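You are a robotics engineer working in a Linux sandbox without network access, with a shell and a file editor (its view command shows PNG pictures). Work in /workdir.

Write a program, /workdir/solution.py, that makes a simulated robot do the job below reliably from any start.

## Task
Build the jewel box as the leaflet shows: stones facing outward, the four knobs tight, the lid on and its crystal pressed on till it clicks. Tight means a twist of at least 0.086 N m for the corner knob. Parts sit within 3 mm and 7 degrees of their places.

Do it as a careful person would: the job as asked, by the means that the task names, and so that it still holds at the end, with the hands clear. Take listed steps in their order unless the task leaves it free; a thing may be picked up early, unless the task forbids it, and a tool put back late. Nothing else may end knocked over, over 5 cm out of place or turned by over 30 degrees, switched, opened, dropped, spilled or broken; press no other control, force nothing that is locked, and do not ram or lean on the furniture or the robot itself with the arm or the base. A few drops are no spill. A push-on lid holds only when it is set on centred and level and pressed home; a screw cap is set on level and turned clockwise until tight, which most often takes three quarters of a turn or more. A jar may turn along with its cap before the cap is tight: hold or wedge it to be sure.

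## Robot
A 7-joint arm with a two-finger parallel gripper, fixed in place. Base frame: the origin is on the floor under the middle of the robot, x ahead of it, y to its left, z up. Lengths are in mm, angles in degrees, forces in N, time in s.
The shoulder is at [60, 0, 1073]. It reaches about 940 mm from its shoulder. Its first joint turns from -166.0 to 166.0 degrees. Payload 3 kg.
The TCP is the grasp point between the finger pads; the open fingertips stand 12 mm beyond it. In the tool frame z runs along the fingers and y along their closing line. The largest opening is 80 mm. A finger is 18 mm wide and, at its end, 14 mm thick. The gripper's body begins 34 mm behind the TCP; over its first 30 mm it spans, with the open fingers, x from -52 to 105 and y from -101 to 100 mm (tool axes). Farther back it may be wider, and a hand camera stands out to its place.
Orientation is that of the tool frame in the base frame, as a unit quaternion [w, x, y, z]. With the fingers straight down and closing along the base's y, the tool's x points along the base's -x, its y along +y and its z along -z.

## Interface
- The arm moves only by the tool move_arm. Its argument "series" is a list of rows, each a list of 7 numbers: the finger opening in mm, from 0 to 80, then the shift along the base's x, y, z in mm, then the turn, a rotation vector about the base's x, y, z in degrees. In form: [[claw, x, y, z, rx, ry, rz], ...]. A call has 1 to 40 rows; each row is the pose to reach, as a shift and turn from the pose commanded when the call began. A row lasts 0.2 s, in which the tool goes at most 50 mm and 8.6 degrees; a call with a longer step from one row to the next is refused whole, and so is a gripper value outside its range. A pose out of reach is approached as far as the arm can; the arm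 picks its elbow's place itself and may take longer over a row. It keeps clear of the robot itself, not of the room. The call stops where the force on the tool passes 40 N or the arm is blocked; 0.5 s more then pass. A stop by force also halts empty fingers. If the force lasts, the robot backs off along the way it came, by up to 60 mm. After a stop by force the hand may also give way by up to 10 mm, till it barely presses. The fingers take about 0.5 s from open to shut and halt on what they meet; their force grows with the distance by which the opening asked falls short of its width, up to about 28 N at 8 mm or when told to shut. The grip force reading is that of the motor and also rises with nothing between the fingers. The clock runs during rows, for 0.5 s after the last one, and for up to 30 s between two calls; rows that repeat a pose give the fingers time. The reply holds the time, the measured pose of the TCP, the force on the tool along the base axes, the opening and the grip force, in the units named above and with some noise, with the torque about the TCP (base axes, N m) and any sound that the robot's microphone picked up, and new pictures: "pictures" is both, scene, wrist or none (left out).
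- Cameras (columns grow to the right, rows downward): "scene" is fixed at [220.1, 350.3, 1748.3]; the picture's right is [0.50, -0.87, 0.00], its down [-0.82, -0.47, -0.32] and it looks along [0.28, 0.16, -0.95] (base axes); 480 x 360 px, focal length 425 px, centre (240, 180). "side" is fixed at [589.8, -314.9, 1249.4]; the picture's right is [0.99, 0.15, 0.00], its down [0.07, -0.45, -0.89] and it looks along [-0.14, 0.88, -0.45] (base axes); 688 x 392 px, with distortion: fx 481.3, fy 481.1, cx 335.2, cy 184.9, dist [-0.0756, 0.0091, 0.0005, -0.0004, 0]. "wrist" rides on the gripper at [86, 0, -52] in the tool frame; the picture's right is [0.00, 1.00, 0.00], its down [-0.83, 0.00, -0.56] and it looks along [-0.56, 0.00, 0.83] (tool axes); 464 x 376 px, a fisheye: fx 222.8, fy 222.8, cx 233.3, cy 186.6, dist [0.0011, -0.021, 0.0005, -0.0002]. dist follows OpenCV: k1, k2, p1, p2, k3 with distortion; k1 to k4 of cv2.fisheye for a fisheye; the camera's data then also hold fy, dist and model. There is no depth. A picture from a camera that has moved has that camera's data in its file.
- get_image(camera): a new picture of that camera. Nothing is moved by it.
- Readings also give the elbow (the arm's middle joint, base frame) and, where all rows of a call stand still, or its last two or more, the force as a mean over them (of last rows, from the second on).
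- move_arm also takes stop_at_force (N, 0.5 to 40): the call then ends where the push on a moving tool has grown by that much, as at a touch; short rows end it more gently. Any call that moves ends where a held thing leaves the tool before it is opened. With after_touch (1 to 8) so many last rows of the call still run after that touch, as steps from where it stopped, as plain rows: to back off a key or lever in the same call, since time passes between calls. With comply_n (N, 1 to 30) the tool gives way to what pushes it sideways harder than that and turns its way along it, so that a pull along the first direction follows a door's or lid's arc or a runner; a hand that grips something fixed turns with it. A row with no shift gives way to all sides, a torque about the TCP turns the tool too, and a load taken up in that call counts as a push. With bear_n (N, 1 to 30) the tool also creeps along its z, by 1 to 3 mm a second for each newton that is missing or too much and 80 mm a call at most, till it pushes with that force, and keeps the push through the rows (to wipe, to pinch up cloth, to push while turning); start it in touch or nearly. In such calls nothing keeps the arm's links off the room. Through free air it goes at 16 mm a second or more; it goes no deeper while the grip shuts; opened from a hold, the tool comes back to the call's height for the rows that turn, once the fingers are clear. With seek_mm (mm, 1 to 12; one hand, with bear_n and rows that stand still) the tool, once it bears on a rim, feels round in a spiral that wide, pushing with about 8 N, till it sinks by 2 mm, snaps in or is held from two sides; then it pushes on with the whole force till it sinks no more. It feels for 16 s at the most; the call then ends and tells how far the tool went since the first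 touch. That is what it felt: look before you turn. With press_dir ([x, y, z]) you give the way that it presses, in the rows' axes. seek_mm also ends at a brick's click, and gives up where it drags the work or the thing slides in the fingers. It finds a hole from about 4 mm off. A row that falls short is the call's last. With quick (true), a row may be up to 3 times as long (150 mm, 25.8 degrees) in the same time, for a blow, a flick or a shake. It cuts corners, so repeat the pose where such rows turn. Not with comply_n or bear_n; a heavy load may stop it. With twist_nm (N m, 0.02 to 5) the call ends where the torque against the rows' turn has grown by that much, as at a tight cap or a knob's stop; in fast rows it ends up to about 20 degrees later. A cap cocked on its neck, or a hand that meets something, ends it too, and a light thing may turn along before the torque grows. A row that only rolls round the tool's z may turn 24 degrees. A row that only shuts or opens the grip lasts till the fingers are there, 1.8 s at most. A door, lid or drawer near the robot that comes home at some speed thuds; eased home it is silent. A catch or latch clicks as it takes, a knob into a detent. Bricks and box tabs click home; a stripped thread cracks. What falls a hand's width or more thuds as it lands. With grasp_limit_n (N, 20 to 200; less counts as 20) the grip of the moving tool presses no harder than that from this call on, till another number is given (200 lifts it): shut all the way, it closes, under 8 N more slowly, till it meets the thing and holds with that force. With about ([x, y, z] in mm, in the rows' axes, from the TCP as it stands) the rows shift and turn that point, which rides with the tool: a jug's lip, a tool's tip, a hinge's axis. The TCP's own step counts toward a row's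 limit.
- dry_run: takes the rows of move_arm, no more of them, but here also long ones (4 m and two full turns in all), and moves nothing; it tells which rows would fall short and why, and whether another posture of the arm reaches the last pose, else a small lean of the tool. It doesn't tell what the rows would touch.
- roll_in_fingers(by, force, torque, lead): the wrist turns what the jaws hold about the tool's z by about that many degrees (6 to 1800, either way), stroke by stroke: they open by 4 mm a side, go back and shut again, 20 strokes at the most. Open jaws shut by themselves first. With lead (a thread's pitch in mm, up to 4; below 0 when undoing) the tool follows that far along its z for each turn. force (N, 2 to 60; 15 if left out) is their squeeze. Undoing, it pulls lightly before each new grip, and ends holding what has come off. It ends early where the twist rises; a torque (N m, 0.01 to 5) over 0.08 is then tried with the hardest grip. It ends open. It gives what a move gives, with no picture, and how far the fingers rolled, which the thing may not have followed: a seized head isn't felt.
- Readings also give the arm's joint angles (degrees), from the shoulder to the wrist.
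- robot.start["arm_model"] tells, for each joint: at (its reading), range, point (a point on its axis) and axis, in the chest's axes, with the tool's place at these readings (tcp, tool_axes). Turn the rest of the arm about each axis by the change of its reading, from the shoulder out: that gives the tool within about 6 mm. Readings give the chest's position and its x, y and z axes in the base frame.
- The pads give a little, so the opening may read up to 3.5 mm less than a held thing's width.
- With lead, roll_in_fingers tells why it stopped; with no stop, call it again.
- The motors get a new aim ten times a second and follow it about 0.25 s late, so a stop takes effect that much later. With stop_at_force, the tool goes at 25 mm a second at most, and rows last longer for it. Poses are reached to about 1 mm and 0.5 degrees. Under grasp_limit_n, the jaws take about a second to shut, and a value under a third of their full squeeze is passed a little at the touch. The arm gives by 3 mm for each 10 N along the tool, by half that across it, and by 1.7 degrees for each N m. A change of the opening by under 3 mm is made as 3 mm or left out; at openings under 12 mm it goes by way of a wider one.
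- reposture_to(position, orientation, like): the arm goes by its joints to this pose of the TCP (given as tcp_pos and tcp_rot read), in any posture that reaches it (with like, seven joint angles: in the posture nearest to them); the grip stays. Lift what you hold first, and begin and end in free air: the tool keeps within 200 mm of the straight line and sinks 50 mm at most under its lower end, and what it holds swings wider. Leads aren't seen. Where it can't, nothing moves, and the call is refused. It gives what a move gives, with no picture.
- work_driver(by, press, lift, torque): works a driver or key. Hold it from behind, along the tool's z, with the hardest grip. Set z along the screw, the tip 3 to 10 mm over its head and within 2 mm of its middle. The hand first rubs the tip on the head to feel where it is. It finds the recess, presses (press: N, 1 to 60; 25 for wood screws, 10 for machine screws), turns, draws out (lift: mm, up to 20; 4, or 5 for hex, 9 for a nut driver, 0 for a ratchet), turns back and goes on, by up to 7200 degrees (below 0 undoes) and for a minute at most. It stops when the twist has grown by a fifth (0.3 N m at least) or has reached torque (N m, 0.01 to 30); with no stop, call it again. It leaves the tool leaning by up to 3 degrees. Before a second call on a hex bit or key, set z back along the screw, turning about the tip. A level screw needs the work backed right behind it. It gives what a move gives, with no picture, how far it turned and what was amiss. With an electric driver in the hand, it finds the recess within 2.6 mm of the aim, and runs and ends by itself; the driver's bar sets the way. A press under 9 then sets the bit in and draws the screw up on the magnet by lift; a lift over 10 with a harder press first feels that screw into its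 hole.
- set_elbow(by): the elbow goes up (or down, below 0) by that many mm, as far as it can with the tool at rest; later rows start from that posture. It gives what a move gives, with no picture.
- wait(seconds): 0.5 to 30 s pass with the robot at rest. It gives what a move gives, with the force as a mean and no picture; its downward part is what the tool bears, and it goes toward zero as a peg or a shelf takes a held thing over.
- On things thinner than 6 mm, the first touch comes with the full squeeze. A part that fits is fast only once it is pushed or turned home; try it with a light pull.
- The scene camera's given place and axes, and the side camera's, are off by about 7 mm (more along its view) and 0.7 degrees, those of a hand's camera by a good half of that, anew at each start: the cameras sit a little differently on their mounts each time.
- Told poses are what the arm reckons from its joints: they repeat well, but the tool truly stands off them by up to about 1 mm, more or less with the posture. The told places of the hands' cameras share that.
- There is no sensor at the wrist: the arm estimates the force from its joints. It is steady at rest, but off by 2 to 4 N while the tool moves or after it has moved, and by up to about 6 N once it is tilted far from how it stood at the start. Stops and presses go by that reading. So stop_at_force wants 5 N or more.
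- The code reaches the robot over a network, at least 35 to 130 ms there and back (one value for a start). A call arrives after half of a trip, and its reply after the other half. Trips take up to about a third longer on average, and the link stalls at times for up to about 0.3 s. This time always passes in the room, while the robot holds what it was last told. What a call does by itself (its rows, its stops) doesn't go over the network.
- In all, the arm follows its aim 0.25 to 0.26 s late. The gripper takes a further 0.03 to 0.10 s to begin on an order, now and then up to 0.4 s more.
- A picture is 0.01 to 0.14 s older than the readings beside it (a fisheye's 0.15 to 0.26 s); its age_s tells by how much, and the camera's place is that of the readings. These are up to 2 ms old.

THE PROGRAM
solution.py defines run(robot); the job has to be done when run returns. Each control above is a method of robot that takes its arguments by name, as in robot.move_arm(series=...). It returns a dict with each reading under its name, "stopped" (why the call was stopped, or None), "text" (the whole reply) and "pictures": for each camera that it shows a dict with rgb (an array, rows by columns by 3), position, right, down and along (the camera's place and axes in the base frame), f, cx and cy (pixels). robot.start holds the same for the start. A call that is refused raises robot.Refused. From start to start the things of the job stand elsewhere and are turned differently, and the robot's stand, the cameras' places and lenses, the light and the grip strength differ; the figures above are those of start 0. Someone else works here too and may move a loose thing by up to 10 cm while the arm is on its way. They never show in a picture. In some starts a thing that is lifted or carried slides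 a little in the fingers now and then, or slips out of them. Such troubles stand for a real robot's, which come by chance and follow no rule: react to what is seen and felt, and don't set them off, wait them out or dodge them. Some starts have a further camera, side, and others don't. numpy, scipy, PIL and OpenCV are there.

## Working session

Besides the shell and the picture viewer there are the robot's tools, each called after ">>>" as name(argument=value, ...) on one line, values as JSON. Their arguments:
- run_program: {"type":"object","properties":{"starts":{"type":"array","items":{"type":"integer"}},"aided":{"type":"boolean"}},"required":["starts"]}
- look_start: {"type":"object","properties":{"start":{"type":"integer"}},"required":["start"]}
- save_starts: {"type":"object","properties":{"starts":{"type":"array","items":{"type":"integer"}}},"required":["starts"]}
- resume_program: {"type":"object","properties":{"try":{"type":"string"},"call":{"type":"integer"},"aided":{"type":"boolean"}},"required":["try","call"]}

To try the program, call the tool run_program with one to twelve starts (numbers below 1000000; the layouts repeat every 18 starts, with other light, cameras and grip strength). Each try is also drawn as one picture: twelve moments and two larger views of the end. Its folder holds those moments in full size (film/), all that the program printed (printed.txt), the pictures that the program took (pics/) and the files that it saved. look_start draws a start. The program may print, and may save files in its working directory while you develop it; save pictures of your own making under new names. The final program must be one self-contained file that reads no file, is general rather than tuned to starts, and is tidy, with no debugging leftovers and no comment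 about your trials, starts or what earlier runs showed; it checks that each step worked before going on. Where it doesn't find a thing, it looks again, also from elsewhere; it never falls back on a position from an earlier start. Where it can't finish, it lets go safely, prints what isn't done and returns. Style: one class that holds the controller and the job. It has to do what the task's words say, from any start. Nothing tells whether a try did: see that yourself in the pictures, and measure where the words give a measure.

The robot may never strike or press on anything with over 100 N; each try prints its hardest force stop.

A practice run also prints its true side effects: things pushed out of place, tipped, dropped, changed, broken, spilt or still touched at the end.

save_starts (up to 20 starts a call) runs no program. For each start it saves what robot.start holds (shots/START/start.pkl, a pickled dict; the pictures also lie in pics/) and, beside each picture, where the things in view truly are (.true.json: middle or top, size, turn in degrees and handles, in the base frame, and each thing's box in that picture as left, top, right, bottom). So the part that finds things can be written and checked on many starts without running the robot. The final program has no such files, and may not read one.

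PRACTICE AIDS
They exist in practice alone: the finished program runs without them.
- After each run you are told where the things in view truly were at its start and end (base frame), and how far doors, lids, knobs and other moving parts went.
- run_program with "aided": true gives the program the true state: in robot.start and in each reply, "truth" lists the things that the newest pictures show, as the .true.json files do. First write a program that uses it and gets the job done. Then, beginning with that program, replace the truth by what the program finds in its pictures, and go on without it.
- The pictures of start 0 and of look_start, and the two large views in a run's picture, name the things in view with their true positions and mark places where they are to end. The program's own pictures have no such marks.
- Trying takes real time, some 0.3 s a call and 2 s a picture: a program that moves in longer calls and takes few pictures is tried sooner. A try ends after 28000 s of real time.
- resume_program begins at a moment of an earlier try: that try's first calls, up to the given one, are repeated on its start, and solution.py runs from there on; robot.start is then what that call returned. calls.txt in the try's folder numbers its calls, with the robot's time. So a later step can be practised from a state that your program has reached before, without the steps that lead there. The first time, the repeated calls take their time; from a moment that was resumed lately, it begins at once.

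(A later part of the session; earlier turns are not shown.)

```bash
cd /workdir; sed -n 400,780p src/f_builder.py; cat dbg.py x5.py
```

```text
    def free_places(self, part, turned, spots, world):
        """Poses, with costs, in which the part can be set down when it is turned like that over the origin."""
        if part.kind in PLATES and turned[2, 2] > 0.9:
            racks = [T for T in racks_for(part.kind, self.mat) if all(distance(T, p.pose) > 30 for p in self.parts)]
            yield from ((T @ turn(Z, yaw - bearing(turned[:3, 0])) @ turned, 0) for T in racks for yaw in (0, 180))
            return
        axes, outline = bounds(part, turned)
        for (rank, spot), yaw in itertools.product(enumerate(spots), range(0, 360, 30)):
            if clearance(world, raised(flat(*spot, yaw) @ axes, 6), outline, 8) > 6.5:
                yield flat(*spot, yaw) @ turned, rank / 5

    def shifts(self, part, options, bound):
        """Ways to take the part and set it down again that cost less than bound(): the cost and both tool poses."""
        source, goal = make_world(self.mat, self.others()), make_world(self.mat, self.others(part))
        spots, tried = self.free_spots(part), []
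        for T, swing, cost in sorted(options, key=lambda option: option[2]):
            if cost >= bound() or tried.count(swing == 0) > 10 or (turned := swung(part, T, swing)) is None:
                continue
            if (cost := cost + self.effort(source, T, gape(part, T))) < bound():
                tried.append(swing == 0)
                for place, more in self.free_places(part, turned, spots, goal):
                    U = place @ inverse(part.pose) @ T
                    if cost + more >= bound():
                        break
                    if (total := cost + more + self.effort(goal, U, span(part, T) + 9)) < bound():
                        yield total, T, U

    def stranded(self, part, T):
        """Whether the part, left lying at the pose, could not be swung up from there."""
        before, part.pose = part.pose, T
        way = next(self.shifts(part, [option for option in regrasps(part, self.mat) if option[1]], lambda: 22), None)
        part.pose = before
        return way is None

    def plan_regrasp(self, part):
        """The tool's poses for taking the part and for setting it down, better turned or better placed; or None."""
        best, checked = (np.inf, None), {}
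        for cost, T, U in self.shifts(part, regrasps(part, self.mat), lambda: best[0]):
            after = U @ inverse(T) @ part.pose
            if after[2, 2] < 0.5 and (part.kind not in GEMS or abs(after[2, 2] - part.pose[2, 2]) < 0.05):
                key = after.round(1).tobytes()
                if key not in checked and len(checked) < 150:
                    checked[key] = self.stranded(part, after)
                cost += 15 * checked.get(key, True)
            best = min(best, (cost, (T, U)), key=lambda plan: plan[0])
        self.note("regrasp", best[0], tilt(part), best[1] and [angle_between(T[:3, 2], -Z) for T in best[1]], len(checked))
        return best[1]

    def pick(self, part, T):
        """Takes the part with the tool at the pose, and lifts it clear of its neighbours."""
        self.width = span(part, T)
        self.travel(raised(T, max(top_of(part) + 30 - T[2, 3], 30)), gape(part, T), pictures="wrist")
        scene = make_scene([self.view()], self.others(part))
        check = scored(part.kind, part.pose, scene, (2, 2, 0.01, 0.01, 0.01, 2), (4, 3, 2))
        self.note("pre", check.score, exposure(part, scene), difference(check.pose, part.pose)[[0, 1, 5]])
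        confirmed = self.missed is not None and distance(self.missed, part.pose) < 3
        if not confirmed and exposure(part, scene) > 0.6 and (check.score < 0.2 or distance(check.pose, part.pose) > 3):
            self.missed = part.pose
            raise Setback(f"the {part.kind} is no longer where it was seen")
        if self.feel(T, 10):
            if distance(self.tool, T) > 5:
                self.failed.append(T)
                raise Setback(f"the fingers met something on the way to the {part.kind}")
            self.rise(0.5)
        self.set_fingers(0)
        self.note("shut", self.reply["opening"], self.width, self.tool[2, 3] - T[2, 3])
        if self.reply["opening"] < EMPTY or abs(self.reply["opening"] - self.width) > 3.5:
            self.failed.append(T)
            raise Setback(f"the fingers did not close properly on the {part.kind}")
        along = (inverse(self.tool) @ T)[:3, 3] * [part.kind in ("post", "frame", *PLATES), 0, 1]
        self.held, self.grip, self.taken_from = part, shift(*along) @ inverse(T) @ part.pose, T
        self.lift()

    def lift(self):
        self.go(glide(self.aim, raised(self.aim, 20), step=7) + glide(raised(self.aim, 20), raised(self.aim, 70), step=20))

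    def measure_slide(self):
        """Corrects the grip by how far the held part has slid down between the pads, as the last picture shows it."""
        part, view = self.held, self.view()
        view.hand = view.hand[:1]
        scene = make_scene([view], self.others())
        drops = np.arange(0, 22.0)
        scores = np.array([scored(part.kind, raised(part.pose, -drop), scene).score for drop in drops])
        self.note("grip", drops[scores.argmax()], scores[0], scores.max())
        if part.kind not in PLATES and scores.max() > scores[0] + 0.04:
            part.pose = raised(part.pose, -drops[scores.argmax()])
            self.grip = inverse(self.tool) @ part.pose

    def let_go(self):
        part, self.held = self.held, None
        self.set_fingers(self.width + 9)
        self.rise(max(top_of(part) + 35 - self.aim[2, 3], 35))

    def set_down(self, T):
        """Sets the held part down with the tool at the pose, or higher where it touches sooner."""
        self.travel(raised(T, 70 if T is self.taken_from else 45))
        if self.held.kind in PLATES and tilt(self.held) < 20:
            self.insert(T @ self.grip)
        else:
            self.feel(raised(T, -1), 6)
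        self.let_go()

    def takable(self, part, *left_out):
        world = make_world(self.mat, self.others(*left_out))
        return any(self.effort(world, T, gape(part, T)) < np.inf for T, _, _ in regrasps(part, self.mat))

    def plan_drag(self, part):
        """The tool's pose with a shut fingertip on the part, and the shift that brings the part into the open; or None."""
        world, (axes, outline) = make_world(self.mat, self.others(part)), bounds(part, part.pose)
        holds = [T for T, swing, _ in regrasps(part, self.mat) if not swing]
        holds, steps = holds[::len(holds) // 40 | 1], []
        for way in range(0, 360, 30):
            for length in range(10, 91, 10):
                step = turn(Z, way) @ shift(x=length) @ turn(Z, -way)
                if (clearance(world, raised(step @ axes, 1.5), outline) < 0
                        or ground(self.mat, apply(step, middle(part))) != ground(self.mat, middle(part))):
                    break
                if length % 30 == 0 and (ways := sum(self.effort(world, step @ T, gape(part, T) + 6) < np.inf for T in holds)):
                    steps.append((length / 30 - min(ways, 8), step))
        touches = [(T, cost + self.effort(world, T, 0)) for T, cost in fingertip_poses(part)]
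        touches = [(T, cost) for T, cost in touches if cost < np.inf]
        plans = [(cost + more + max(self.effort(world, U, 0) for U in glide(T, step @ T, count=3)), T, step)
                 for more, step in steps for T, cost in touches]
        cost, *plan = min(plans, key=lambda plan: plan[0], default=[np.inf])
        self.note("drag", cost, len(steps), len(touches))
        return plan if cost < np.inf else None

    def drag(self, part, T, step):
        """Sets the shut fingers on the part, at the pose, and draws it along by the step."""
        self.travel(raised(T, 35), 0)
        self.feel(raised(T, -4), 6)
        self.move(glide(self.aim, step @ self.aim, step=4), bear_n=7, press_dir=[0, 0, -1])
        part.pose = step @ part.pose
        self.rise(45)

    def regrasp(self, part):
        """Sets the part down upright, or nearer to that, or where it is easier to take.

        Where it can't be taken, the neighbour in the way is moved, or the part is drawn into the open.
        """
        near = [p for p in self.loose if p.kind in ("post", "lid", *GEMS) and 0 < distance(p.pose, part.pose) < 150]
        for thing in [part] if self.takable(part) else [p for p in near if self.takable(part, p)]:
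            if (thing is part or self.remeasure(thing, self.look_round(thing))) and (plan := self.plan_regrasp(thing)):
                self.pick(thing, plan[0])
                return self.set_down(plan[1])
        part.snags += 1
        self.doubt_leaflet(part)
        if part.snags == 2:
            self.take_stock(1)
        elif (part.kind not in PLATES or tilt(part) > 45) and (plan := self.plan_drag(part)):
            return self.drag(part, *plan)
        raise Setback(f"there is no way to take the {part.kind}")

    def doubt_leaflet(self, part):
        """The leaflet's place is known to a few mm only: assumes it farther from a part that it seems to block."""
        ways = apply(self.leaflet.pose, self.leaflet.shape.cloud) - middle(part)
        nearest = ways[np.linalg.norm(ways, axis=1).argmin()]
        if np.linalg.norm(nearest) < 50:
            self.leaflet.pose = shift(*3 * unit(nearest * [1, 1, 0])) @ self.leaflet.pose

    def shut_in(self, part):
        """Whether the box will have grown too close round a loose part by the time that its turn comes."""
        last = max(k for k, (kind, _) in enumerate(STEPS) if kind == part.kind)
        box = [make_thing(kind, self.base.pose @ seat) for kind, seat in STEPS[:last]]
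        world = make_world(self.mat, [self.leaflet, self.base, *box])
        return all(room(world, T, gape(part, T), 3) < 3 for T, _, _ in regrasps(part, self.mat))

    def make_room(self):
        """Moves parts into the open that could no longer be taken once the box has grown."""
        for part in self.loose:
            if part.kind in ("post", "lid", *GEMS) and distance(part.pose, self.base.pose) < 180 and self.shut_in(part):
                self.note("shut in", part.kind)
                if self.remeasure(part, self.look_round(part)) and self.shut_in(part) and self.plan_regrasp(part):
                    self.regrasp(part)

    def free_hand(self):
        """Brings the hand into free air, and puts what it holds back where it came from."""
        self.aim = self.tool
        if not self.held and self.opening == 0:
            self.set_fingers(self.reply["opening"] + 10)
        self.rise(np.clip(self.mat.pose[2, 3] + 190 - self.aim[2, 3], 5, 70))
        if self.held:
            self.set_down(self.taken_from)

    # ------------------------------------------------------------ mounting

    def carry_to(self, seat):
        """Brings the held part over its seat, with the grip and the base measured afresh."""
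        height = max(map(top_of, [self.base, *self.mounted])) + 28 - (self.base.pose @ seat)[2, 3]
        for _ in range(2):
            self.travel(raised(self.base.pose @ seat, height) @ inverse(self.grip), pictures="wrist")
            self.measure_slide()
            if self.check_base([self.view()], 0.3):
                return self.go([raised(self.base.pose @ seat, height) @ inverse(self.grip)])
            self.find_base()
        raise Setback("the base does not stay in its place")

    def lower(self, target):
        """Lowers the held part until it bears on something. Returns how far it is then over its target."""
        self.feel(raised(self.aim, target[2, 3] - 8 - self.held.pose[2, 3]), slow=17)
        if self.held.pose[2, 3] - target[2, 3] > ENTERED.get(self.held.kind, SEATED) and self.held.kind not in PLATES:
            self.move([self.aim], pictures="wrist")
            self.measure_slide()
        self.note("lower", self.held.pose[2, 3] - target[2, 3], difference(self.held.pose, target)[[0, 1, 5]], self.reply["wrist_force"])
        return self.held.pose[2, 3] - target[2, 3]

    def insert(self, target):
        """Lowers the held part into its place; where it stands on a rim, tries a little to each side and feels round.

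        A plate may stop early because it hangs lower in the fingers than it did; it has to be probed then.
        """
        kind = self.held.kind
        gap, enough = self.lower(target), ENTERED.get(kind, SEATED)
        for x, y in ASIDES:
            if gap > enough:
                self.jolted = True
                self.rise(3)
                self.go([raised(target @ shift(x, y), gap + 3) @ inverse(self.grip)])
                gap = self.lower(target)
        if gap > enough:
            self.go([raised(target, gap + 1) @ inverse(self.grip)])
            self.move([self.aim] * 3, bear_n=9, seek_mm=3, press_dir=[0, 0, -1])
            self.note("seek", self.reply["stopped"])
            gap = self.lower(target)
        if not -4 < gap < (27 if kind in PLATES else enough) or distance(raised(target, gap), self.held.pose) > 5.5:
            self.held.snags += 1
            raise Setback(f"the {kind} does not go into its place")

    def probe(self, part, T):
        """How far over its seat a part stands, felt on its top with the shut fingers of a tool placed like T."""
        touch = raised(T, top_of(part) + 1 - lowest_point(T, 0))
        self.travel(raised(touch, 32), 0)
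        self.feel(raised(touch, -5))
        height = self.tool[2, 3] - touch[2, 3]
        self.rise(40)
        self.note("probe", height)
        return height

    def roll(self, knob, degrees, torque):
        """Turns the knob between the fingers. Returns whether it got as stiff as the torque."""
        self.opening = WIDTHS["knob"] + 10
        self.take_reply(self.robot.roll_in_fingers(by=degrees, torque=torque, lead=np.sign(degrees) * PITCH), resync=True)
        knob.turned += self.reply["fingers rolled"]
        self.note("roll", self.reply.get("fingers rolled"), self.reply["stopped"], self.tool[2, 3], self.heard[-30:])
        return "torque" in (self.reply["stopped"] or "")

    def tighten(self, knob):
        """Screws down a knob that sits on its rod until the twist shows it tight, twice over."""
        heading = bearing(knob.pose[:3, 3] - self.arm.points[0]) + 45
        for _ in range(5):
            grip = pinch(apply(knob.pose, (0, 0, 12 + max(RIDE - PITCH * knob.turned / 360, 0))), heading)
            if distance(self.aim, grip) > 8:
                self.travel(raised(grip, 40), WIDTHS["knob"] + 12)
                self.feel(grip)
            if self.roll(knob, 1800, KNOB_TWIST) and self.roll(knob, 90, KNOB_TWIST):
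                self.rise(40)
                if self.probe(knob, tool_pose(apply(knob.pose, (0, 0, 30)), heading_of(self.aim))) < PROBED:
                    knob.fast = True
                    return
                self.go(glide(self.aim, raised(grip, 40)), WIDTHS["knob"] + 12)
                self.feel(pinch(grip[:3, 3], heading_of(self.aim)))
                self.roll(knob, -400, 2 * KNOB_TWIST)
        self.rise(40)
        self.verify(knob)
        raise Setback("the knob does not get tight")

    def press(self, crystal):
        """Presses on the crystal's top with shut fingers, harder each time, until it clicks."""
        outward = bearing(crystal.pose[:3, 3] - self.arm.points[0])
        touch = tool_pose((*crystal.pose[:2, 3], top_of(crystal) + 12), outward + 45)
        self.travel(raised(touch, 30), 0)
        self.feel(raised(touch, -5), 6)
        for force in (20, 26, 32):
            pressed = self.aim
            self.move(glide(pressed, raised(pressed, -14), step=0.7), stop_at_force=force)
            self.go(glide(self.aim, pressed, step=5))
            if "snap" in self.heard:
                break
        self.rise(50)

    def verify(self, part):
        """Checks that a part is in its seat: by sight, and a plate, whose faces mirror the box, by touch."""
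        for count in (2, 4):
            views = self.look_round(self.base, count)
            if not self.check_base(views, 0.4):
                self.find_base()
                views = self.look_round(self.base, count)
            if part.kind in PLATES:
                height = self.probe(part, part.pose @ part.grasp)
                seated, found = abs(height) < PROBED, raised(part.pose, max(height, 0))
            else:
                seen = scored(part.kind, part.pose, make_scene(views, self.others(part)), (2, 2, 4, 1, 1, 2), (4, 3, 2, 2))
                self.note("verify", seen.score, difference(seen.pose, part.pose))
                seated, found = seen.score > 0.3, seen.pose
            if seated:
                return
        part.pose, part.seat = found, None
        raise Setback(f"the {part.kind} does not sit as it should")

    def bring(self, kind, seat):
        """Takes a part of the kind and puts it into the seat. Returns it."""
        for _ in range(6):
            part = self.fetch(kind)
            plan = self.plan_install(part, self.base.pose @ seat) if tilt(part) < 20 else None
            if plan:
                break
            self.regrasp(part)
        else:
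            raise Setback(f"the {kind} does not come to stand")
        part.grasp, seat = plan[0], seat @ plan[1]
        self.pick(part, part.pose @ part.grasp)
        self.carry_to(seat)
        self.heard = ""
        self.insert(self.base.pose @ seat)
        if kind == "crystal":
            self.move([self.aim] * 8, bear_n=30)
            self.note("press", self.held.pose[2, 3] - (self.base.pose @ seat)[2, 3], self.heard)
        if kind == "knob":
            self.held = None
        else:
            self.let_go()
        part.seat, part.pose, part.fast = seat, self.base.pose @ seat, kind not in GEMS
        if kind == "knob":
            part.turned = 0
            self.roll(part, 150, KNOB_TWIST)
        return part

    def part_in(self, kind, seat):
        return next((part for part in self.mounted if part.kind == kind and distance(part.seat, seat) < 1), None)

    def mount_part(self, kind, seat):
        """One step of the leaflet, taken up from wherever it has got to."""
        if self.jolted:
            self.measure_base()
        part = self.part_in(kind, seat) or self.bring(kind, seat)
        if kind == "knob" and not part.fast:
            self.tighten(part)
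        self.verify(part)
        if kind == "crystal":
            if "snap" not in self.heard:
                self.press(part)
                self.verify(part)
            if "snap" not in self.heard:
                raise Setback("the crystal does not click")
            part.fast = True

    def persist(self, action, *arguments):
        """Tries the action until it goes through, with the hand freed after each setback."""
        for attempt in range(ATTEMPTS):
            try:
                if attempt and self.mat:
                    self.free_hand()
                return action(*arguments)
            except (Setback, self.robot.Refused) as setback:
                self.note("SETBACK", setback, self.reply["tcp_pos"], self.reply["joint angles"], self.reply["text"][-200:])
                print(f"Setback: {setback}.")
        raise Setback("too many setbacks")

    def build(self):
        try:
            self.persist(self.prepare)
            self.persist(self.make_room)
            for kind, seat in STEPS:
                self.persist(self.mount_part, kind, seat)
            self.persist(self.rise, 80)
            print("The jewel box is built.")
        except Setback:
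            left = [kind for kind, seat in STEPS if not ((part := self.part_in(kind, seat)) and part.fast)]
            print("Not done: " + ", ".join(left) + ".")
            self.give_up()

    def give_up(self):
        """Lets go of what is held, as gently as it still can, and lifts the hand."""
        try:
            self.persist(self.free_hand)
        except Setback:
            if self.held:
                self.feel(raised(self.aim, self.mat.pose[2, 3] - self.aim[2, 3]), 6)
                self.let_go()


import pickle, time, traceback
np.set_printoptions(precision=1, suppress=True, linewidth=200)
KIND={'marble base':'base','corner post':'post','top frame':'frame','jewel box lid':'lid','corner knob':'knob'}
class Debug(Builder):
    quiet=False
    def __init__(self, robot):
        super().__init__(robot); self.log=[]; self.tag='start'; self.truth=robot.start.get('truth') or []; self.t0=time.time(); self.states=[]; self.fresh=True
    def take_reply(self, reply, resync=False):
        if reply.get('truth'): self.truth=reply['truth']
        if reply.get('heard') or (reply['stopped'] and 'as was asked' not in reply['stopped'] and 'twist' not in reply['stopped']) or 'out of reach' in reply['text'] and not self.quiet:
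            self.reply=reply; self.note('!!',reply['stopped'],reply.get('heard'),reply['tcp_pos'],reply['wrist_force'],reply['joint angles'],[l for l in reply['text'].split('\n') if 'reach' in l])
        super().take_reply(reply, resync)
    def view(self):
        v=super().view(); l=self.reply
        self.log.append(dict(name=self.tag,time=l['time'],pic=dict(l['pictures']['wrist']),p=l['tcp_pos'],q=l['tcp_rot'],j=l['joint angles'],opening=l['opening'],truth=l.get('truth'),mount=self.mount,gains=self.gains,
            mat=self.mat.pose.copy(),things=[(t.kind,t.pose.copy(),t is self.held) for t in [self.leaflet,*self.parts]],seats=[None]+[t.seat for t in self.parts]))
        return v
    def vs(self,t):
        c=[u for u in self.truth if KIND.get(u['name'],u['name'])==t.kind and np.linalg.norm(middle(t)-u['centre'])<40]
        if not c: return 'at %s tilt %.0f'%(middle(t),tilt(t))
        u=min(c,key=lambda u:np.linalg.norm(middle(t)-u['centre']))
        return '%s yaw %.1f tilt %.0f/%d'%(middle(t)-u['centre'],wrap(bearing(t.pose[:3,0])-u['yaw'],180 if t.kind in('base','frame','lid') else 360),tilt(t),u['tilt'])
    def remeasure(self,part,views):
        old=part.pose; ok=super().remeasure(part,views)
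        self.note('seen',part.kind,ok,getattr(part,'score',0),'moved %.0f'%np.linalg.norm(middle(part)-apply(old,part.shape.middle)),self.vs(part))
        return ok
    def take_stock(self,n):
        self.note('STOCK',n); super().take_stock(n); self.note('stock',[p.kind for p in self.parts if p.seat is None])
    def find_base(self):
        self.note('FINDBASE'); super().find_base()
    def prepare(self):
        if not self.fresh: return
        super().prepare()
        self.note('mount',difference(self.mount,np.eye(4)),'base',self.vs(self.base),'parts',len(self.parts),'t',round(time.time()-self.t0))
    def mount_part(self,kind,seat):
        k=[i for i,(a,b) in enumerate(STEPS) if b is seat][0]
        p=self.part_in(kind,seat)
        if not self.fresh and p and p.fast and k<self.first: return
        self.tag='%s:%d'%(kind,k); self.note('==',self.tag,'t',round(time.time()-self.t0)); self.states.append(dict(self.state(),step=k))
        super().mount_part(kind,seat)
    def note(self,*words):
        f=lambda w: '%.2f'%w if isinstance(w,(float,np.floating)) else str(np.array(w) if isinstance(w,list) else w).replace('\n',' | ')
        extra=' TRUE '+self.vs(self.held) if self.held and words[0] in ('grip','lower') and self.truth else ''
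        print('%4.0f'%self.reply['time'],*map(f,words),extra,file=OUT,flush=True)
    def state(self):
        return dict(time=self.reply['time'],arm=self.arm,aim=self.aim,opening=self.opening,mount=self.mount,gains=self.gains,mat=self.mat.pose.copy(),leaflet=self.leaflet.pose,
            parts=[(p.kind,p.pose.copy(),p.seat,p.fast) for p in self.parts])
    def restore(self,s):
        for k in ('arm','aim','opening','mount','gains'): setattr(self,k,s[k])
        self.mat=make_thing('mat',s['mat']); self.leaflet=make_thing('leaflet',s['leaflet']); self.parts=[]
        for k,T,seat,*fast in s['parts']: p=make_thing(k,T); p.seat=seat; p.fast=fast[0] if fast else seat is not None; self.parts.append(p)
        self.base=self.mat.base=self.parts[0]; self.fresh=False; self.first=s['step']
    def resume(self):
        if self.robot.start['time']>0:
            S=pickle.load(open('/workdir/resume.pkl','rb'))
            if isinstance(S,dict): S=[dict(s,step=k) for k,s in S.items()]
            self.restore(min(S,key=lambda s:abs(s['time']-self.robot.start['time'])))
    def finish(self):
        pickle.dump(self.states,open('states.pkl','wb')); pickle.dump(self.log,open('log.pkl','wb'))
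        print('time',self.reply['time'],round(time.time()-self.t0))
OUT=open('out.txt','w')
Debug.make_room=lambda self: Builder.make_room(self) if self.fresh else None
def run(robot):
    b=Debug(robot)
    try: b.resume(); b.build()
    except Exception: traceback.print_exc(file=OUT); print('CRASH')
    b.finish()
```

```bash
cd /workdir; cat runs/022_start3611/out.txt | awk '$1<=330' | cut -c1-220; echo; head -60 runs/022_start3611/calls.txt | cut -c1-150 | tail -3
```

```text
  12 elbow 0.14 [ 41.2   2.9  44.1 132.3   5.6  53.4  36.8] [  79.1   93.  1385.9] 
  13 elbow' [ 41.2   2.9  44.1 132.3   5.6  53.4  36.8] [  79.1   93.  1385.9]  | chest position: [-0.0, 0.1, 1073.0] | chest axes: [[1.0, 0.0, 0.0], [0.0, 1.0, 0.0], [0.0, 0.0, 1.0]] 
  16 elbow 2.57 [ 42.8  15.3  30.6 123.2   2.9  40.7 105.3] [ 142.9  134.1 1358.9] 
  17 elbow' [ 42.8  15.2  30.6 123.2   2.9  40.7 105.2] [ 142.9  134.1 1358.9]  | chest position: [-0.0, 0.1, 1073.0] | chest axes: [[1.0, 0.0, 0.0], [0.0, 1.0, 0.0], [0.0, 0.0, 1.0]] 
  55 seen base True 0.87 moved 2 at [369.5 436.1 787.1] tilt 0 
  55 mount [ 0.7  2.3 -1.4 -0.3  0.1  0.6] base at [367.8 435.9 790.5] tilt 0 parts 18 t 156 
  55 == post:0 t 156 
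  93 seen post True 0.81 moved 0 at [312.  581.4 775.5] tilt 0 
  93 plan 0.20 
  97 pre 0.89 1.00 [0.3 0.4 0.2] 
 101 shut 20.10 20 0.39 
 106 grip 0.00 0.94 0.94 
 106 base 0.94 0.78 0.58 [-0.3  0.1 -0. ] 
 113 lower 0.73 [0.3 0.1 0. ] [1.6 2.  2.2] 
 123 base 0.87 0.69 0.58 [0.3 0.  0. ] 
 123 verify 0.45 [-0.5 -0.2  1.   0.2  0.2  0.2] 
 123 == post:1 t 224 
 134 seen post True 0.72 moved 0 at [476.5 184.2 775.5] tilt 0 
 134 plan 0.20 
 134 elbow 1.22 [ 57.8   8.6 -32.5 146.   10.9  27.1  57.1] [ 159.1   75.  1375. ] 
 135 elbow' [ 57.8   8.6 -32.5 146.   10.9  27.1  57.1] [ 159.1   75.  1375. ]  | chest position: [-0.0, 0.1, 1073.0] | chest axes: [[1.0, 0.0, 0.0], [0.0, 1.0, 0.0], [0.0, 0.0, 1.0]] 
 138 pre 0.90 1.00 [ 0.3  0.  -0.2] 
 142 shut 20.10 20 -0.11 
 149 grip 0.00 0.91 0.91 
 149 base 0.90 0.76 0.66 [ 0.1  0.1 -0. ] 
 156 lower 0.40 [ 0.2 -0.4 -0.2] [ 0.6 -0.2  3.3] 
 167 base 0.86 0.69 0.52 [0.1 0.  0. ] 
 167 verify 0.77 [-1.   0.1  1.  -0.4  0.4  2.3] 
 167 == post:2 t 291 
 171 elbow 0.14 [ 48.6  -2.6 -35.9 159.2  -3.9  23.   67.8] [ 131.    7. 1392.] 
 172 elbow' [ 48.6  -2.6 -35.8 159.2  -3.9  23.   67.8] [ 131.    7. 1392.]  | chest position: [-0.0, 0.1, 1073.0] | chest axes: [[1.0, 0.0, 0.0], [0.0, 1.0, 0.0], [0.0, 0.0, 1.0]] 
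 176 elbow 0.27 [ 60.1  -3.2 -47.8 159.   -5.8  23.5 -51. ] [ 132.     1.9 1391.9] 
 177 elbow' [ 60.1  -3.2 -47.8 159.   -5.8  23.5 -51. ] [ 132.     1.9 1391.9]  | chest position: [-0.0, 0.1, 1073.0] | chest axes: [[1.0, 0.0, 0.0], [0.0, 1.0, 0.0], [0.0, 0.0, 1.0]] 
 181 seen post True 0.73 moved 0 at [433.4  89.9 775.5] tilt 0 
 181 plan 0.93 
 181 elbow 0.76 [  70.1   -4.1  -58.5  159.3   -9.5   23.  -168.2] [ 133.    -5.1 1390.9] 
 182 elbow' [  70.1   -4.1  -58.4  159.3   -9.5   23.  -168.2] [ 133.    -5.1 1390.9]  | chest position: [-0.0, 0.1, 1073.0] | chest axes: [[1.0, 0.0, 0.0], [0.0, 1.0, 0.0], [0.0, 0.0, 1.0]] 
 189 pre 0.81 1.00 [ 0.8 -0.1  0.9] 
 193 shut 20.10 20 -0.41 
 195 elbow 1.44 [ 86.4  -5.1 -75.5 158.9 -12.3  23.   58.7] [ 139.   -12.1 1390. ] 
 196 elbow' [ 86.4  -5.  -75.5 158.9 -12.3  23.   58.7] [ 139.   -12.1 1390. ]  | chest position: [-0.0, 0.1, 1073.0] | chest axes: [[1.0, 0.0, 0.0], [0.0, 1.0, 0.0], [0.0, 0.0, 1.0]] 
 202 grip 0.00 0.91 0.91 
 202 base 0.93 0.76 0.60 [ 0.3 -0.3 -0.1] 
 210 lower 0.38 [ 0.5 -0.7 -0. ] [ 0.6 -1.   3.3] 
 213 elbow 210.08 [161.6 -74.5 -96.4 129.8 -81.7  75.3 -27.4] [ 376.9  -19.2 1149. ] 
 214 !! None None [299.2 443.9 855.6] [1.5 0.6 1.2] [ 163.6  -61.7 -101.   130.4  -73.5   64.2  -29.5] ['out of reach, approached as far as the arm can: row 1'] 
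 214 elbow' [ 163.6  -61.7 -101.   130.4  -73.5   64.2  -29.5] [ 356.9   -3.  1209. ]  | chest position: [-0.0, 0.1, 1073.0] | chest axes: [[1.0, 0.0, 0.0], [0.0, 1.0, 0.0], [0.0, 0.0, 1.0]] 
 218 elbow 96.34 [ 163.2  -50.  -106.2  125.7  -61.4   56.9   59.2] [ 329.1    1.9 1258.8] 
 219 !! None None [368.4 436.2 873.8] [1.1 2.1 0.7] [ 163.7  -48.7 -106.9  125.8  -60.3   55.9   58.7] ['out of reach, approached as far as the arm can: row 1'] 
 219 elbow' [ 163.7  -48.7 -106.9  125.8  -60.3   55.9   58.7] [ 325.     5.1 1263.2]  | chest position: [-0.0, 0.1, 1073.0] | chest axes: [[1.0, 0.0, 0.0], [0.0, 1.0, 0.0], [0.0, 0.0, 1.0]] 
 224 base 0.85 0.70 0.52 [-0.1  0.1  0. ] 
 224 verify 0.69 [-0.9  0.2  1.6  0.3  0.2 -0.2] 
 224 == post:3 t 373 
 224 elbow 158.28 [159.6 -64.7 -99.  124.5 -73.   69.3 -85.6] [ 360.9  -24.9 1196.1] 
 226 !! None None [368.4 435.7 873.6] [-1.   0.7  1.9] [ 163.8  -48.3 -107.1  125.9  -60.1   55.8  -91. ] ['out of reach, approached as far as the arm can: row 1'] 
 226 elbow' [ 163.8  -48.3 -107.1  125.9  -60.1   55.8  -91. ] [ 323.9    5.1 1265. ]  | chest position: [-0.0, 0.1, 1073.0] | chest axes: [[1.0, 0.0, 0.0], [0.0, 1.0, 0.0], [0.0, 0.0, 1.0]] 
 230 elbow 30.81 [ 118.4  -26.1 -110.6  142.2  -43.9   36.3  -24.2] [ 206.1 -109.  1344.2] 
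 231 elbow' [ 138.2  -13.2 -128.6  144.5  -21.6   28.8  -39.7] [ 194.1  -33.  1369.1]  | chest position: [-0.0, 0.2, 1073.0] | chest axes: [[1.0, 0.0, 0.0], [0.0, 1.0, 0.0], [0.0, 0.0, 1.0]] 
 235 elbow 5.39 [ 140.   -12.9 -130.   144.1  -20.8   29.6   80. ] [ 194.   -29.9 1369. ] 
 236 elbow' [ 140.   -12.9 -130.   144.1  -20.8   29.6   80. ] [ 194.   -29.9 1369. ]  | chest position: [-0.0, 0.1, 1073.0] | chest axes: [[1.0, 0.0, 0.0], [0.0, 1.0, 0.0], [0.0, 0.0, 1.0]] 
 243 seen post True 0.71 moved 0 at [510.4 100.4 775.5] tilt 0 
 243 plan 0.20 
 243 elbow 98.67 [ 109.3  -47.2 -101.   139.7  -65.3   52.3 -131.1] [ 216.9 -202.1 1275.8] 
 245 elbow' [ 127.9  -17.8 -119.1  143.5  -30.4   31.5 -153.3] [ 199.8  -61.9 1361.1] position: [-0.0, 0.2, 1073.0] | chest axes: [[1.0, 0.0, 0.0], [0.0, 1.0, -0.0001], [0.0, 0.0001, 1.0]] 
 250 pre 0.82 1.00 [ 0.5  0.1 -0.1] 
 255 shut 20.10 20 -0.11 
 257 elbow 19.14 [ 124.7  -21.1 -116.6  143.1  -37.2   32.6   11.4] [ 205.2  -80.1 1354.2] 
 258 elbow' [ 137.4  -14.5 -128.   144.2  -24.6   28.9    2.6] [ 198.1  -38.9 1366.1]  | chest position: [-0.0, 0.1, 1073.0] | chest axes: [[1.0, 0.0, 0.0], [0.0, 1.0, 0.0], [0.0, 0.0, 1.0]] 
 262 grip 0.00 0.85 0.85 
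 262 base 0.85 0.74 0.54 [-0.1  0.1 -0. ] 
 270 lower 0.31 [ 0.   0.1 -0.2] [1.  1.1 1.6] 
 272 elbow 84.68 [ 152.6  -45.  -106.7  134.9  -62.2   49.9  -46.4] [ 309.   -39.9 1279.9] 
 274 !! None None [381.1 367.5 855.6] [-0.4  1.4  0.1] [ 163.3  -28.4 -118.2  137.1  -43.9   37.   -57.3] ['out of reach, approached as far as the arm can: row 1'] 
 274 elbow' [ 163.3  -28.4 -118.2  137.1  -43.9   37.   -57.3] [ 257.9   16.8 1332. ]  | chest position: [-0.1, 0.1, 1073.0] | chest axes: [[1.0, 0.0, 0.0], [0.0, 1.0, 0.0], [0.0, 0.0, 1.0]] 
 278 elbow 89.11 [ 163.8  -48.1 -107.2  126.   -60.1   55.2   58.6] [ 323.     6.1 1266. ] 
 279 !! None None [368.3 435.7 873.4] [ 1.8 -1.9  0.9] [ 163.8  -48.1 -107.2  126.   -60.1   55.2   58.5] ['out of reach, approached as far as the arm can: row 1'] 
 279 elbow' [ 163.8  -48.1 -107.2  126.   -60.1   55.2   58.5] [ 323.     6.1 1266. ]  | chest position: [-0.0, 0.1, 1073.0] | chest axes: [[1.0, 0.0, 0.0], [0.0, 1.0, 0.0], [0.0, 0.0, 1.0]] 
 284 base 0.83 0.68 0.48 [ 0.2  0.2 -0.1] 
 284 verify 0.69 [-0.1  0.3  1.2  0.2 -0.1 -0.2] 
 284 == long panel:4 t 441 
 284 elbow 161.04 [159.4 -65.2 -98.8 124.7 -73.6  69.3 -85.4] [ 362.   -26.9 1194. ] 
 286 !! None None [368.  436.  873.9] [ 0.7  1.  -0.4] [ 163.4  -49.1 -106.6  126.   -61.    56.   -90.5] ['out of reach, approached as far as the arm can: row 1'] 
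 286 elbow' [ 163.4  -49.1 -106.6  126.   -61.    56.   -90.5] [ 326.     3.  1261.9]  | chest position: [-0.0, 0.1, 1073.0] | chest axes: [[1.0, 0.0, 0.0], [0.0, 1.0, 0.0], [0.0, 0.0, 1.0]] 
 287 !! None None [291.1 459.8 868.3] [1.5 0.4 1.1] [163.7 -85.9 -91.1 127.7 -87.3  86.7 -48.4] ['out of reach, approached as far as the arm can: row 4 (row 4: joint 1 at its end (1 is at the shoulder); short by 24.0 mm 
 287 SETBACK the arm stopped on its way: out of reach [291.1 459.8 868.3] [163.7 -85.9 -91.1 127.7 -87.3  86.7 -48.4] ulder); short by 24.0 mm and 7.0 degrees) | joints allow a turn about the tool's z of: [160.0, -160.0]
 289 == long panel:4 t 445 
 289 elbow 240.44 [163.1 -79.4 -84.2 127.  -78.   88.2 -49.5] [ 380.   -11.8 1139. ] 
 291 !! None None [290.5 459.3 937.2] [ 1.4  0.3 -0.3] [163.3 -36.7 -97.4 130.4 -46.5  54.8 -64.4] ['out of reach, approached as far as the arm can: row 1'] 
 291 elbow' [163.3 -36.7 -97.4 130.4 -46.5  54.8 -64.4] [ 272.9   22.  1319.8] position: [-0.1, 0.1, 1073.0] | chest axes: [[1.0, 0.0, 0.0001], [0.0, 1.0, 0.0], [-0.0001, 0.0, 1.0]] 
 292 !! None None [276.  464.1 925.1] [1.3 2.  1.8] [163.7 -58.5 -92.  129.  -65.8  69.3 -46.7] ['out of reach, approached as far as the arm can: row 2 (row 2: joint 1 at its end (1 is at the shoulder); short by 23.0 mm 
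 292 SETBACK the arm stopped on its way: out of reach [276.  464.1 925.1] [163.7 -58.5 -92.  129.  -65.8  69.3 -46.7] ; short by 23.0 mm and 5.0 degrees) | joints allow a turn about the tool's z of: [160.0, -160.0] | che
 293 == long panel:4 t 449 
 293 elbow 140.31 [163.  -57.9 -90.4 128.8 -64.3  70.2 -47.4] [ 340.1   -0.1 1240.9] 
 294 !! None None [276.  464.1 937.9] [-1.1  2.3  1.2] [163.6 -42.1 -95.1 130.2 -51.8  58.3 -54.1] ['out of reach, approached as far as the arm can: row 1'] 
 294 elbow' [163.6 -42.1 -95.1 130.2 -51.8  58.3 -54.1] [ 292.    18.  1303.2]  | chest position: [-0.0, 0.1, 1073.0] | chest axes: [[1.0, 0.0, 0.0], [0.0, 1.0, 0.0], [0.0, 0.0, 1.0]] 
 295 !! None None [271.1 465.6 933.6] [0.5 1.5 0.1] [163.7 -56.7 -91.3 129.1 -63.8  68.8 -45.5] ['out of reach, approached as far as the arm can: row 1 (row 1: joint 1 at its end (1 is at the shoulder); short by 16.0 mm 
 295 SETBACK the arm stopped on its way: out of reach [271.1 465.6 933.6] [163.7 -56.7 -91.3 129.1 -63.8  68.8 -45.5] ulder); short by 16.0 mm and 3.0 degrees) | joints allow a turn about the tool's z of: [160.0, -160.0]
 296 == long panel:4 t 452 
 296 elbow 134.38 [163.5 -56.5 -90.7 128.9 -63.3  69.2 -45.7] [ 337.    4. 1247.] 
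 297 !! None None [271.3 465.7 938.3] [1.2 0.6 0.5] [163.8 -45.6 -93.8 130.  -54.8  60.9 -50.2] ['out of reach, approached as far as the arm can: row 1'] 
 297 elbow' [163.8 -45.6 -93.8 130.  -54.8  60.9 -50.2] [ 303.1   14.9 1290. ]  | chest position: [-0.0, 0.1, 1073.0] | chest axes: [[1.0, 0.0, 0.0], [0.0, 1.0, 0.0], [0.0, 0.0, 1.0]] 
 298 !! None None [268.3 465.6 935.6] [ 0.7 -0.1  1.2] [163.7 -56.5 -90.9 129.3 -63.6  68.9 -44.3] ['out of reach, approached as far as the arm can: row 1 (row 1: joint 1 at its end (1 is at the shoulder); short by 18.0 
 298 SETBACK the arm stopped on its way: out of reach [268.3 465.6 935.6] [163.7 -56.5 -90.9 129.3 -63.6  68.9 -44.3] y 18.0 mm and 4.0 degrees) | joints allow a turn about the tool's z of: [160.0, -160.0] | chest positi
 299 == long panel:4 t 455 
 299 elbow 133.75 [163.5 -56.3 -90.3 129.2 -63.   69.2 -44.5] [ 336.2    3.6 1247.9] 
 300 !! None None [268.4 466.1 940.3] [-1.  -1.2 -1.2] [163.8 -43.6 -94.  130.3 -53.   59.7 -49.9] ['out of reach, approached as far as the arm can: row 1'] 
 300 elbow' [163.8 -43.6 -94.  130.3 -53.   59.7 -49.9] [ 295.9   16.9 1298.1]  | chest position: [-0.0, 0.1, 1073.0] | chest axes: [[1.0, 0.0, 0.0], [0.0, 1.0, 0.0], [0.0, 0.0, 1.0]] 
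 301 !! None None [265.4 466.3 937.4] [ 1.1 -0.4 -0.5] [163.8 -54.8 -91.1 129.5 -62.1  67.6 -43.7] ['out of reach, approached as far as the arm can: row 1 (row 1: joint 1 at its end (1 is at the shoulder); short by 18.0 
 301 SETBACK the arm stopped on its way: out of reach [265.4 466.3 937.4] [163.8 -54.8 -91.1 129.5 -62.1  67.6 -43.7] ulder); short by 18.0 mm and 4.0 degrees) | joints allow a turn about the tool's z of: [160.0, -160.0]
 302 == long panel:4 t 459 
 302 elbow 126.34 [163.5 -54.5 -90.4 129.4 -61.5  68.  -44. ] [ 330.    6. 1256.] 
 303 !! None None [264.9 466.4 942.5] [ 0.5  1.7 -1.1] [163.8 -41.6 -93.9 130.7 -51.1  58.4 -49.8] ['out of reach, approached as far as the arm can: row 1'] 
 303 elbow' [163.8 -41.6 -93.9 130.7 -51.1  58.4 -49.8] [ 288.    19.1 1306. ]  | chest position: [-0.0, 0.1, 1073.0] | chest axes: [[1.0, 0.0, 0.0], [0.0, 1.0, 0.0], [0.0, 0.0, 1.0]] 
 304 !! None None [263.2 467.1 940.1] [1.6 0.4 0. ] [163.8 -53.2 -91.2 129.6 -60.6  66.5 -43.6] ['out of reach, approached as far as the arm can: row 1 (row 1: joint 1 at its end (1 is at the shoulder); short by 18.0 mm 
 304 SETBACK the arm stopped on its way: out of reach [263.2 467.1 940.1] [163.8 -53.2 -91.2 129.6 -60.6  66.5 -43.6] ulder); short by 18.0 mm and 3.0 degrees) | joints allow a turn about the tool's z of: [160.0, -160.0]

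58 189.0 s move_arm
59 192.0 s move_arm
60 193.1 s move_arm
```

```bash
cd /workdir; cat src/a_geom.py; cat t43.py
```

```text
"""Builds the jewel box: posts, panels, dividers, frame, knobs, lid and crystal, in the leaflet's order.

Lengths are in mm and angles in degrees. A pose is a 4 x 4 matrix. Every part has a shape whose origin is the
middle of its foot; parts are found by colour and then measured by fitting that shape to the wrist pictures.
"""
import functools
import itertools
from types import SimpleNamespace as Record

import cv2
import numpy as np
from scipy import ndimage
from scipy.spatial import ConvexHull, cKDTree
from scipy.spatial.transform import Rotation

X, Y, Z = np.eye(3)


# ---------------------------------------------------------------- poses

def unit(v):
    v = np.asarray(v, float)
    return v / np.maximum(np.linalg.norm(v, axis=-1, keepdims=True), 1e-9)


def pose(position=(0, 0, 0), axes=None):
    T = np.eye(4)
    T[:3, 3] = position
    if axes is not None:
        T[:3, :3] = axes
    return T


def shift(x=0.0, y=0.0, z=0.0):
    return pose((x, y, z))


def raised(T, by):
    return shift(z=by) @ T


def turn(axis, degrees):
    return pose(axes=Rotation.from_rotvec(np.asarray(axis, float) * degrees, degrees=True).as_matrix())


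def inverse(T):
    return pose(-T[:3, :3].T @ T[:3, 3], T[:3, :3].T)


def apply(T, points):
    return np.asarray(points, float) @ T[:3, :3].T + T[:3, 3]


def rotvec(T):
    return Rotation.from_matrix(T[:3, :3]).as_rotvec(degrees=True)


def nudged(T, step):
    """The pose shifted by step[:3] and turned about its own origin by step[3:], both in the outer axes."""
    return pose(T[:3, 3] + step[:3], turn(step[3:], 1)[:3, :3] @ T[:3, :3])


def difference(T, U):
    """The step for which nudged(U, step) is T."""
    return np.r_[T[:3, 3] - U[:3, 3], rotvec(T @ inverse(U))]


def distance(T, U):
    return float(np.linalg.norm(T[:3, 3] - U[:3, 3]))


def angle_between(a, b):
    return float(np.degrees(np.arccos(np.clip(unit(a) @ unit(b), -1, 1))))


def bearing(v):
    return float(np.degrees(np.arctan2(v[1], v[0])))


def wrap(degrees, period=360):
    return (degrees + period / 2) % period - period / 2


def flat(x, y, z, yaw):
    return shift(x, y, z) @ turn(Z, yaw)


def aligned(T, axis, direction):
    """The pose after the least turn about its origin that lays its own axis along the direction."""
    now = T[:3, :3] @ axis
    pivot = np.cross(now, direction)
    if np.linalg.norm(pivot) < 1e-6:
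        pivot = np.cross(now, [0.3, 0.5, 0.8])
    return nudged(T, np.r_[0, 0, 0, unit(pivot) * angle_between(now, direction)])


def tool_pose(position, heading, pitch=0.0):
    """Fingers down and the camera looking toward the heading; a positive pitch lifts the camera."""
    return shift(*position) @ turn(Z, heading) @ turn(Y, pitch + 180)
from t35 import *
def topview(b,marks=(),sc=1.0,label=''):
    im=np.full((int(560*sc),int(960*sc),3),40,np.uint8); back=inverse(b.mat.pose)
    px=lambda P:((apply(back,P)[...,:2]*[1,-1]+[450,330])*sc).astype(int)
    for r in (330,400,700,798):
        P=np.array([(60+r*np.cos(a),r*np.sin(a),748) for a in np.linspace(-1,3,200)]); cv2.polylines(im,[px(P).reshape(-1,1,2)],False,(90,90,0),1)
    for t,c in [(b.mat,(0,120,0)),(b.leaflet,(120,120,120))]+[(p,(0,200,255) if p.seat is None else (255,100,200)) for p in b.parts]:
        for p in px(apply(t.pose,t.shape.cloud)):
            if 0<=p[0]<im.shape[1] and 0<=p[1]<im.shape[0]: im[p[1],p[0]]=c
    for P,c in marks: cv2.circle(im,tuple(map(int,px(np.array(P)))),4,c,1)
    cv2.putText(im,label,(3,15),0,.5,(255,255,255),1)
    return im
def load(run,k=-1):
    S=pickle.load(open(f'runs/{run}/states.pkl','rb')); n=int(run.split('start')[1])
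    return make(S[k],n%18),S[k]
if __name__=='__main__':
    ims=[]
    for run in ('019_start1805','019_start1808','019_start1809','019_start1813'):
        b,s=load(run); kind,seat=STEPS[s['step']]
        print(run,s['time'],kind,[(middle(p).round(),round(tilt(p))) for p in b.loose if p.kind==kind])
        p=[p for p in b.loose if p.kind==kind][0]
        fp=b.free_places(p,flat(0,0,0,0) if kind!='post' else lying('post',0,10))
        ims.append(topview(b,[(middle(p),(0,0,255))]+[(T[:3,3],(255,255,255)) for T,_ in fp[::12]],label=run))
    grid(ims,2)
```

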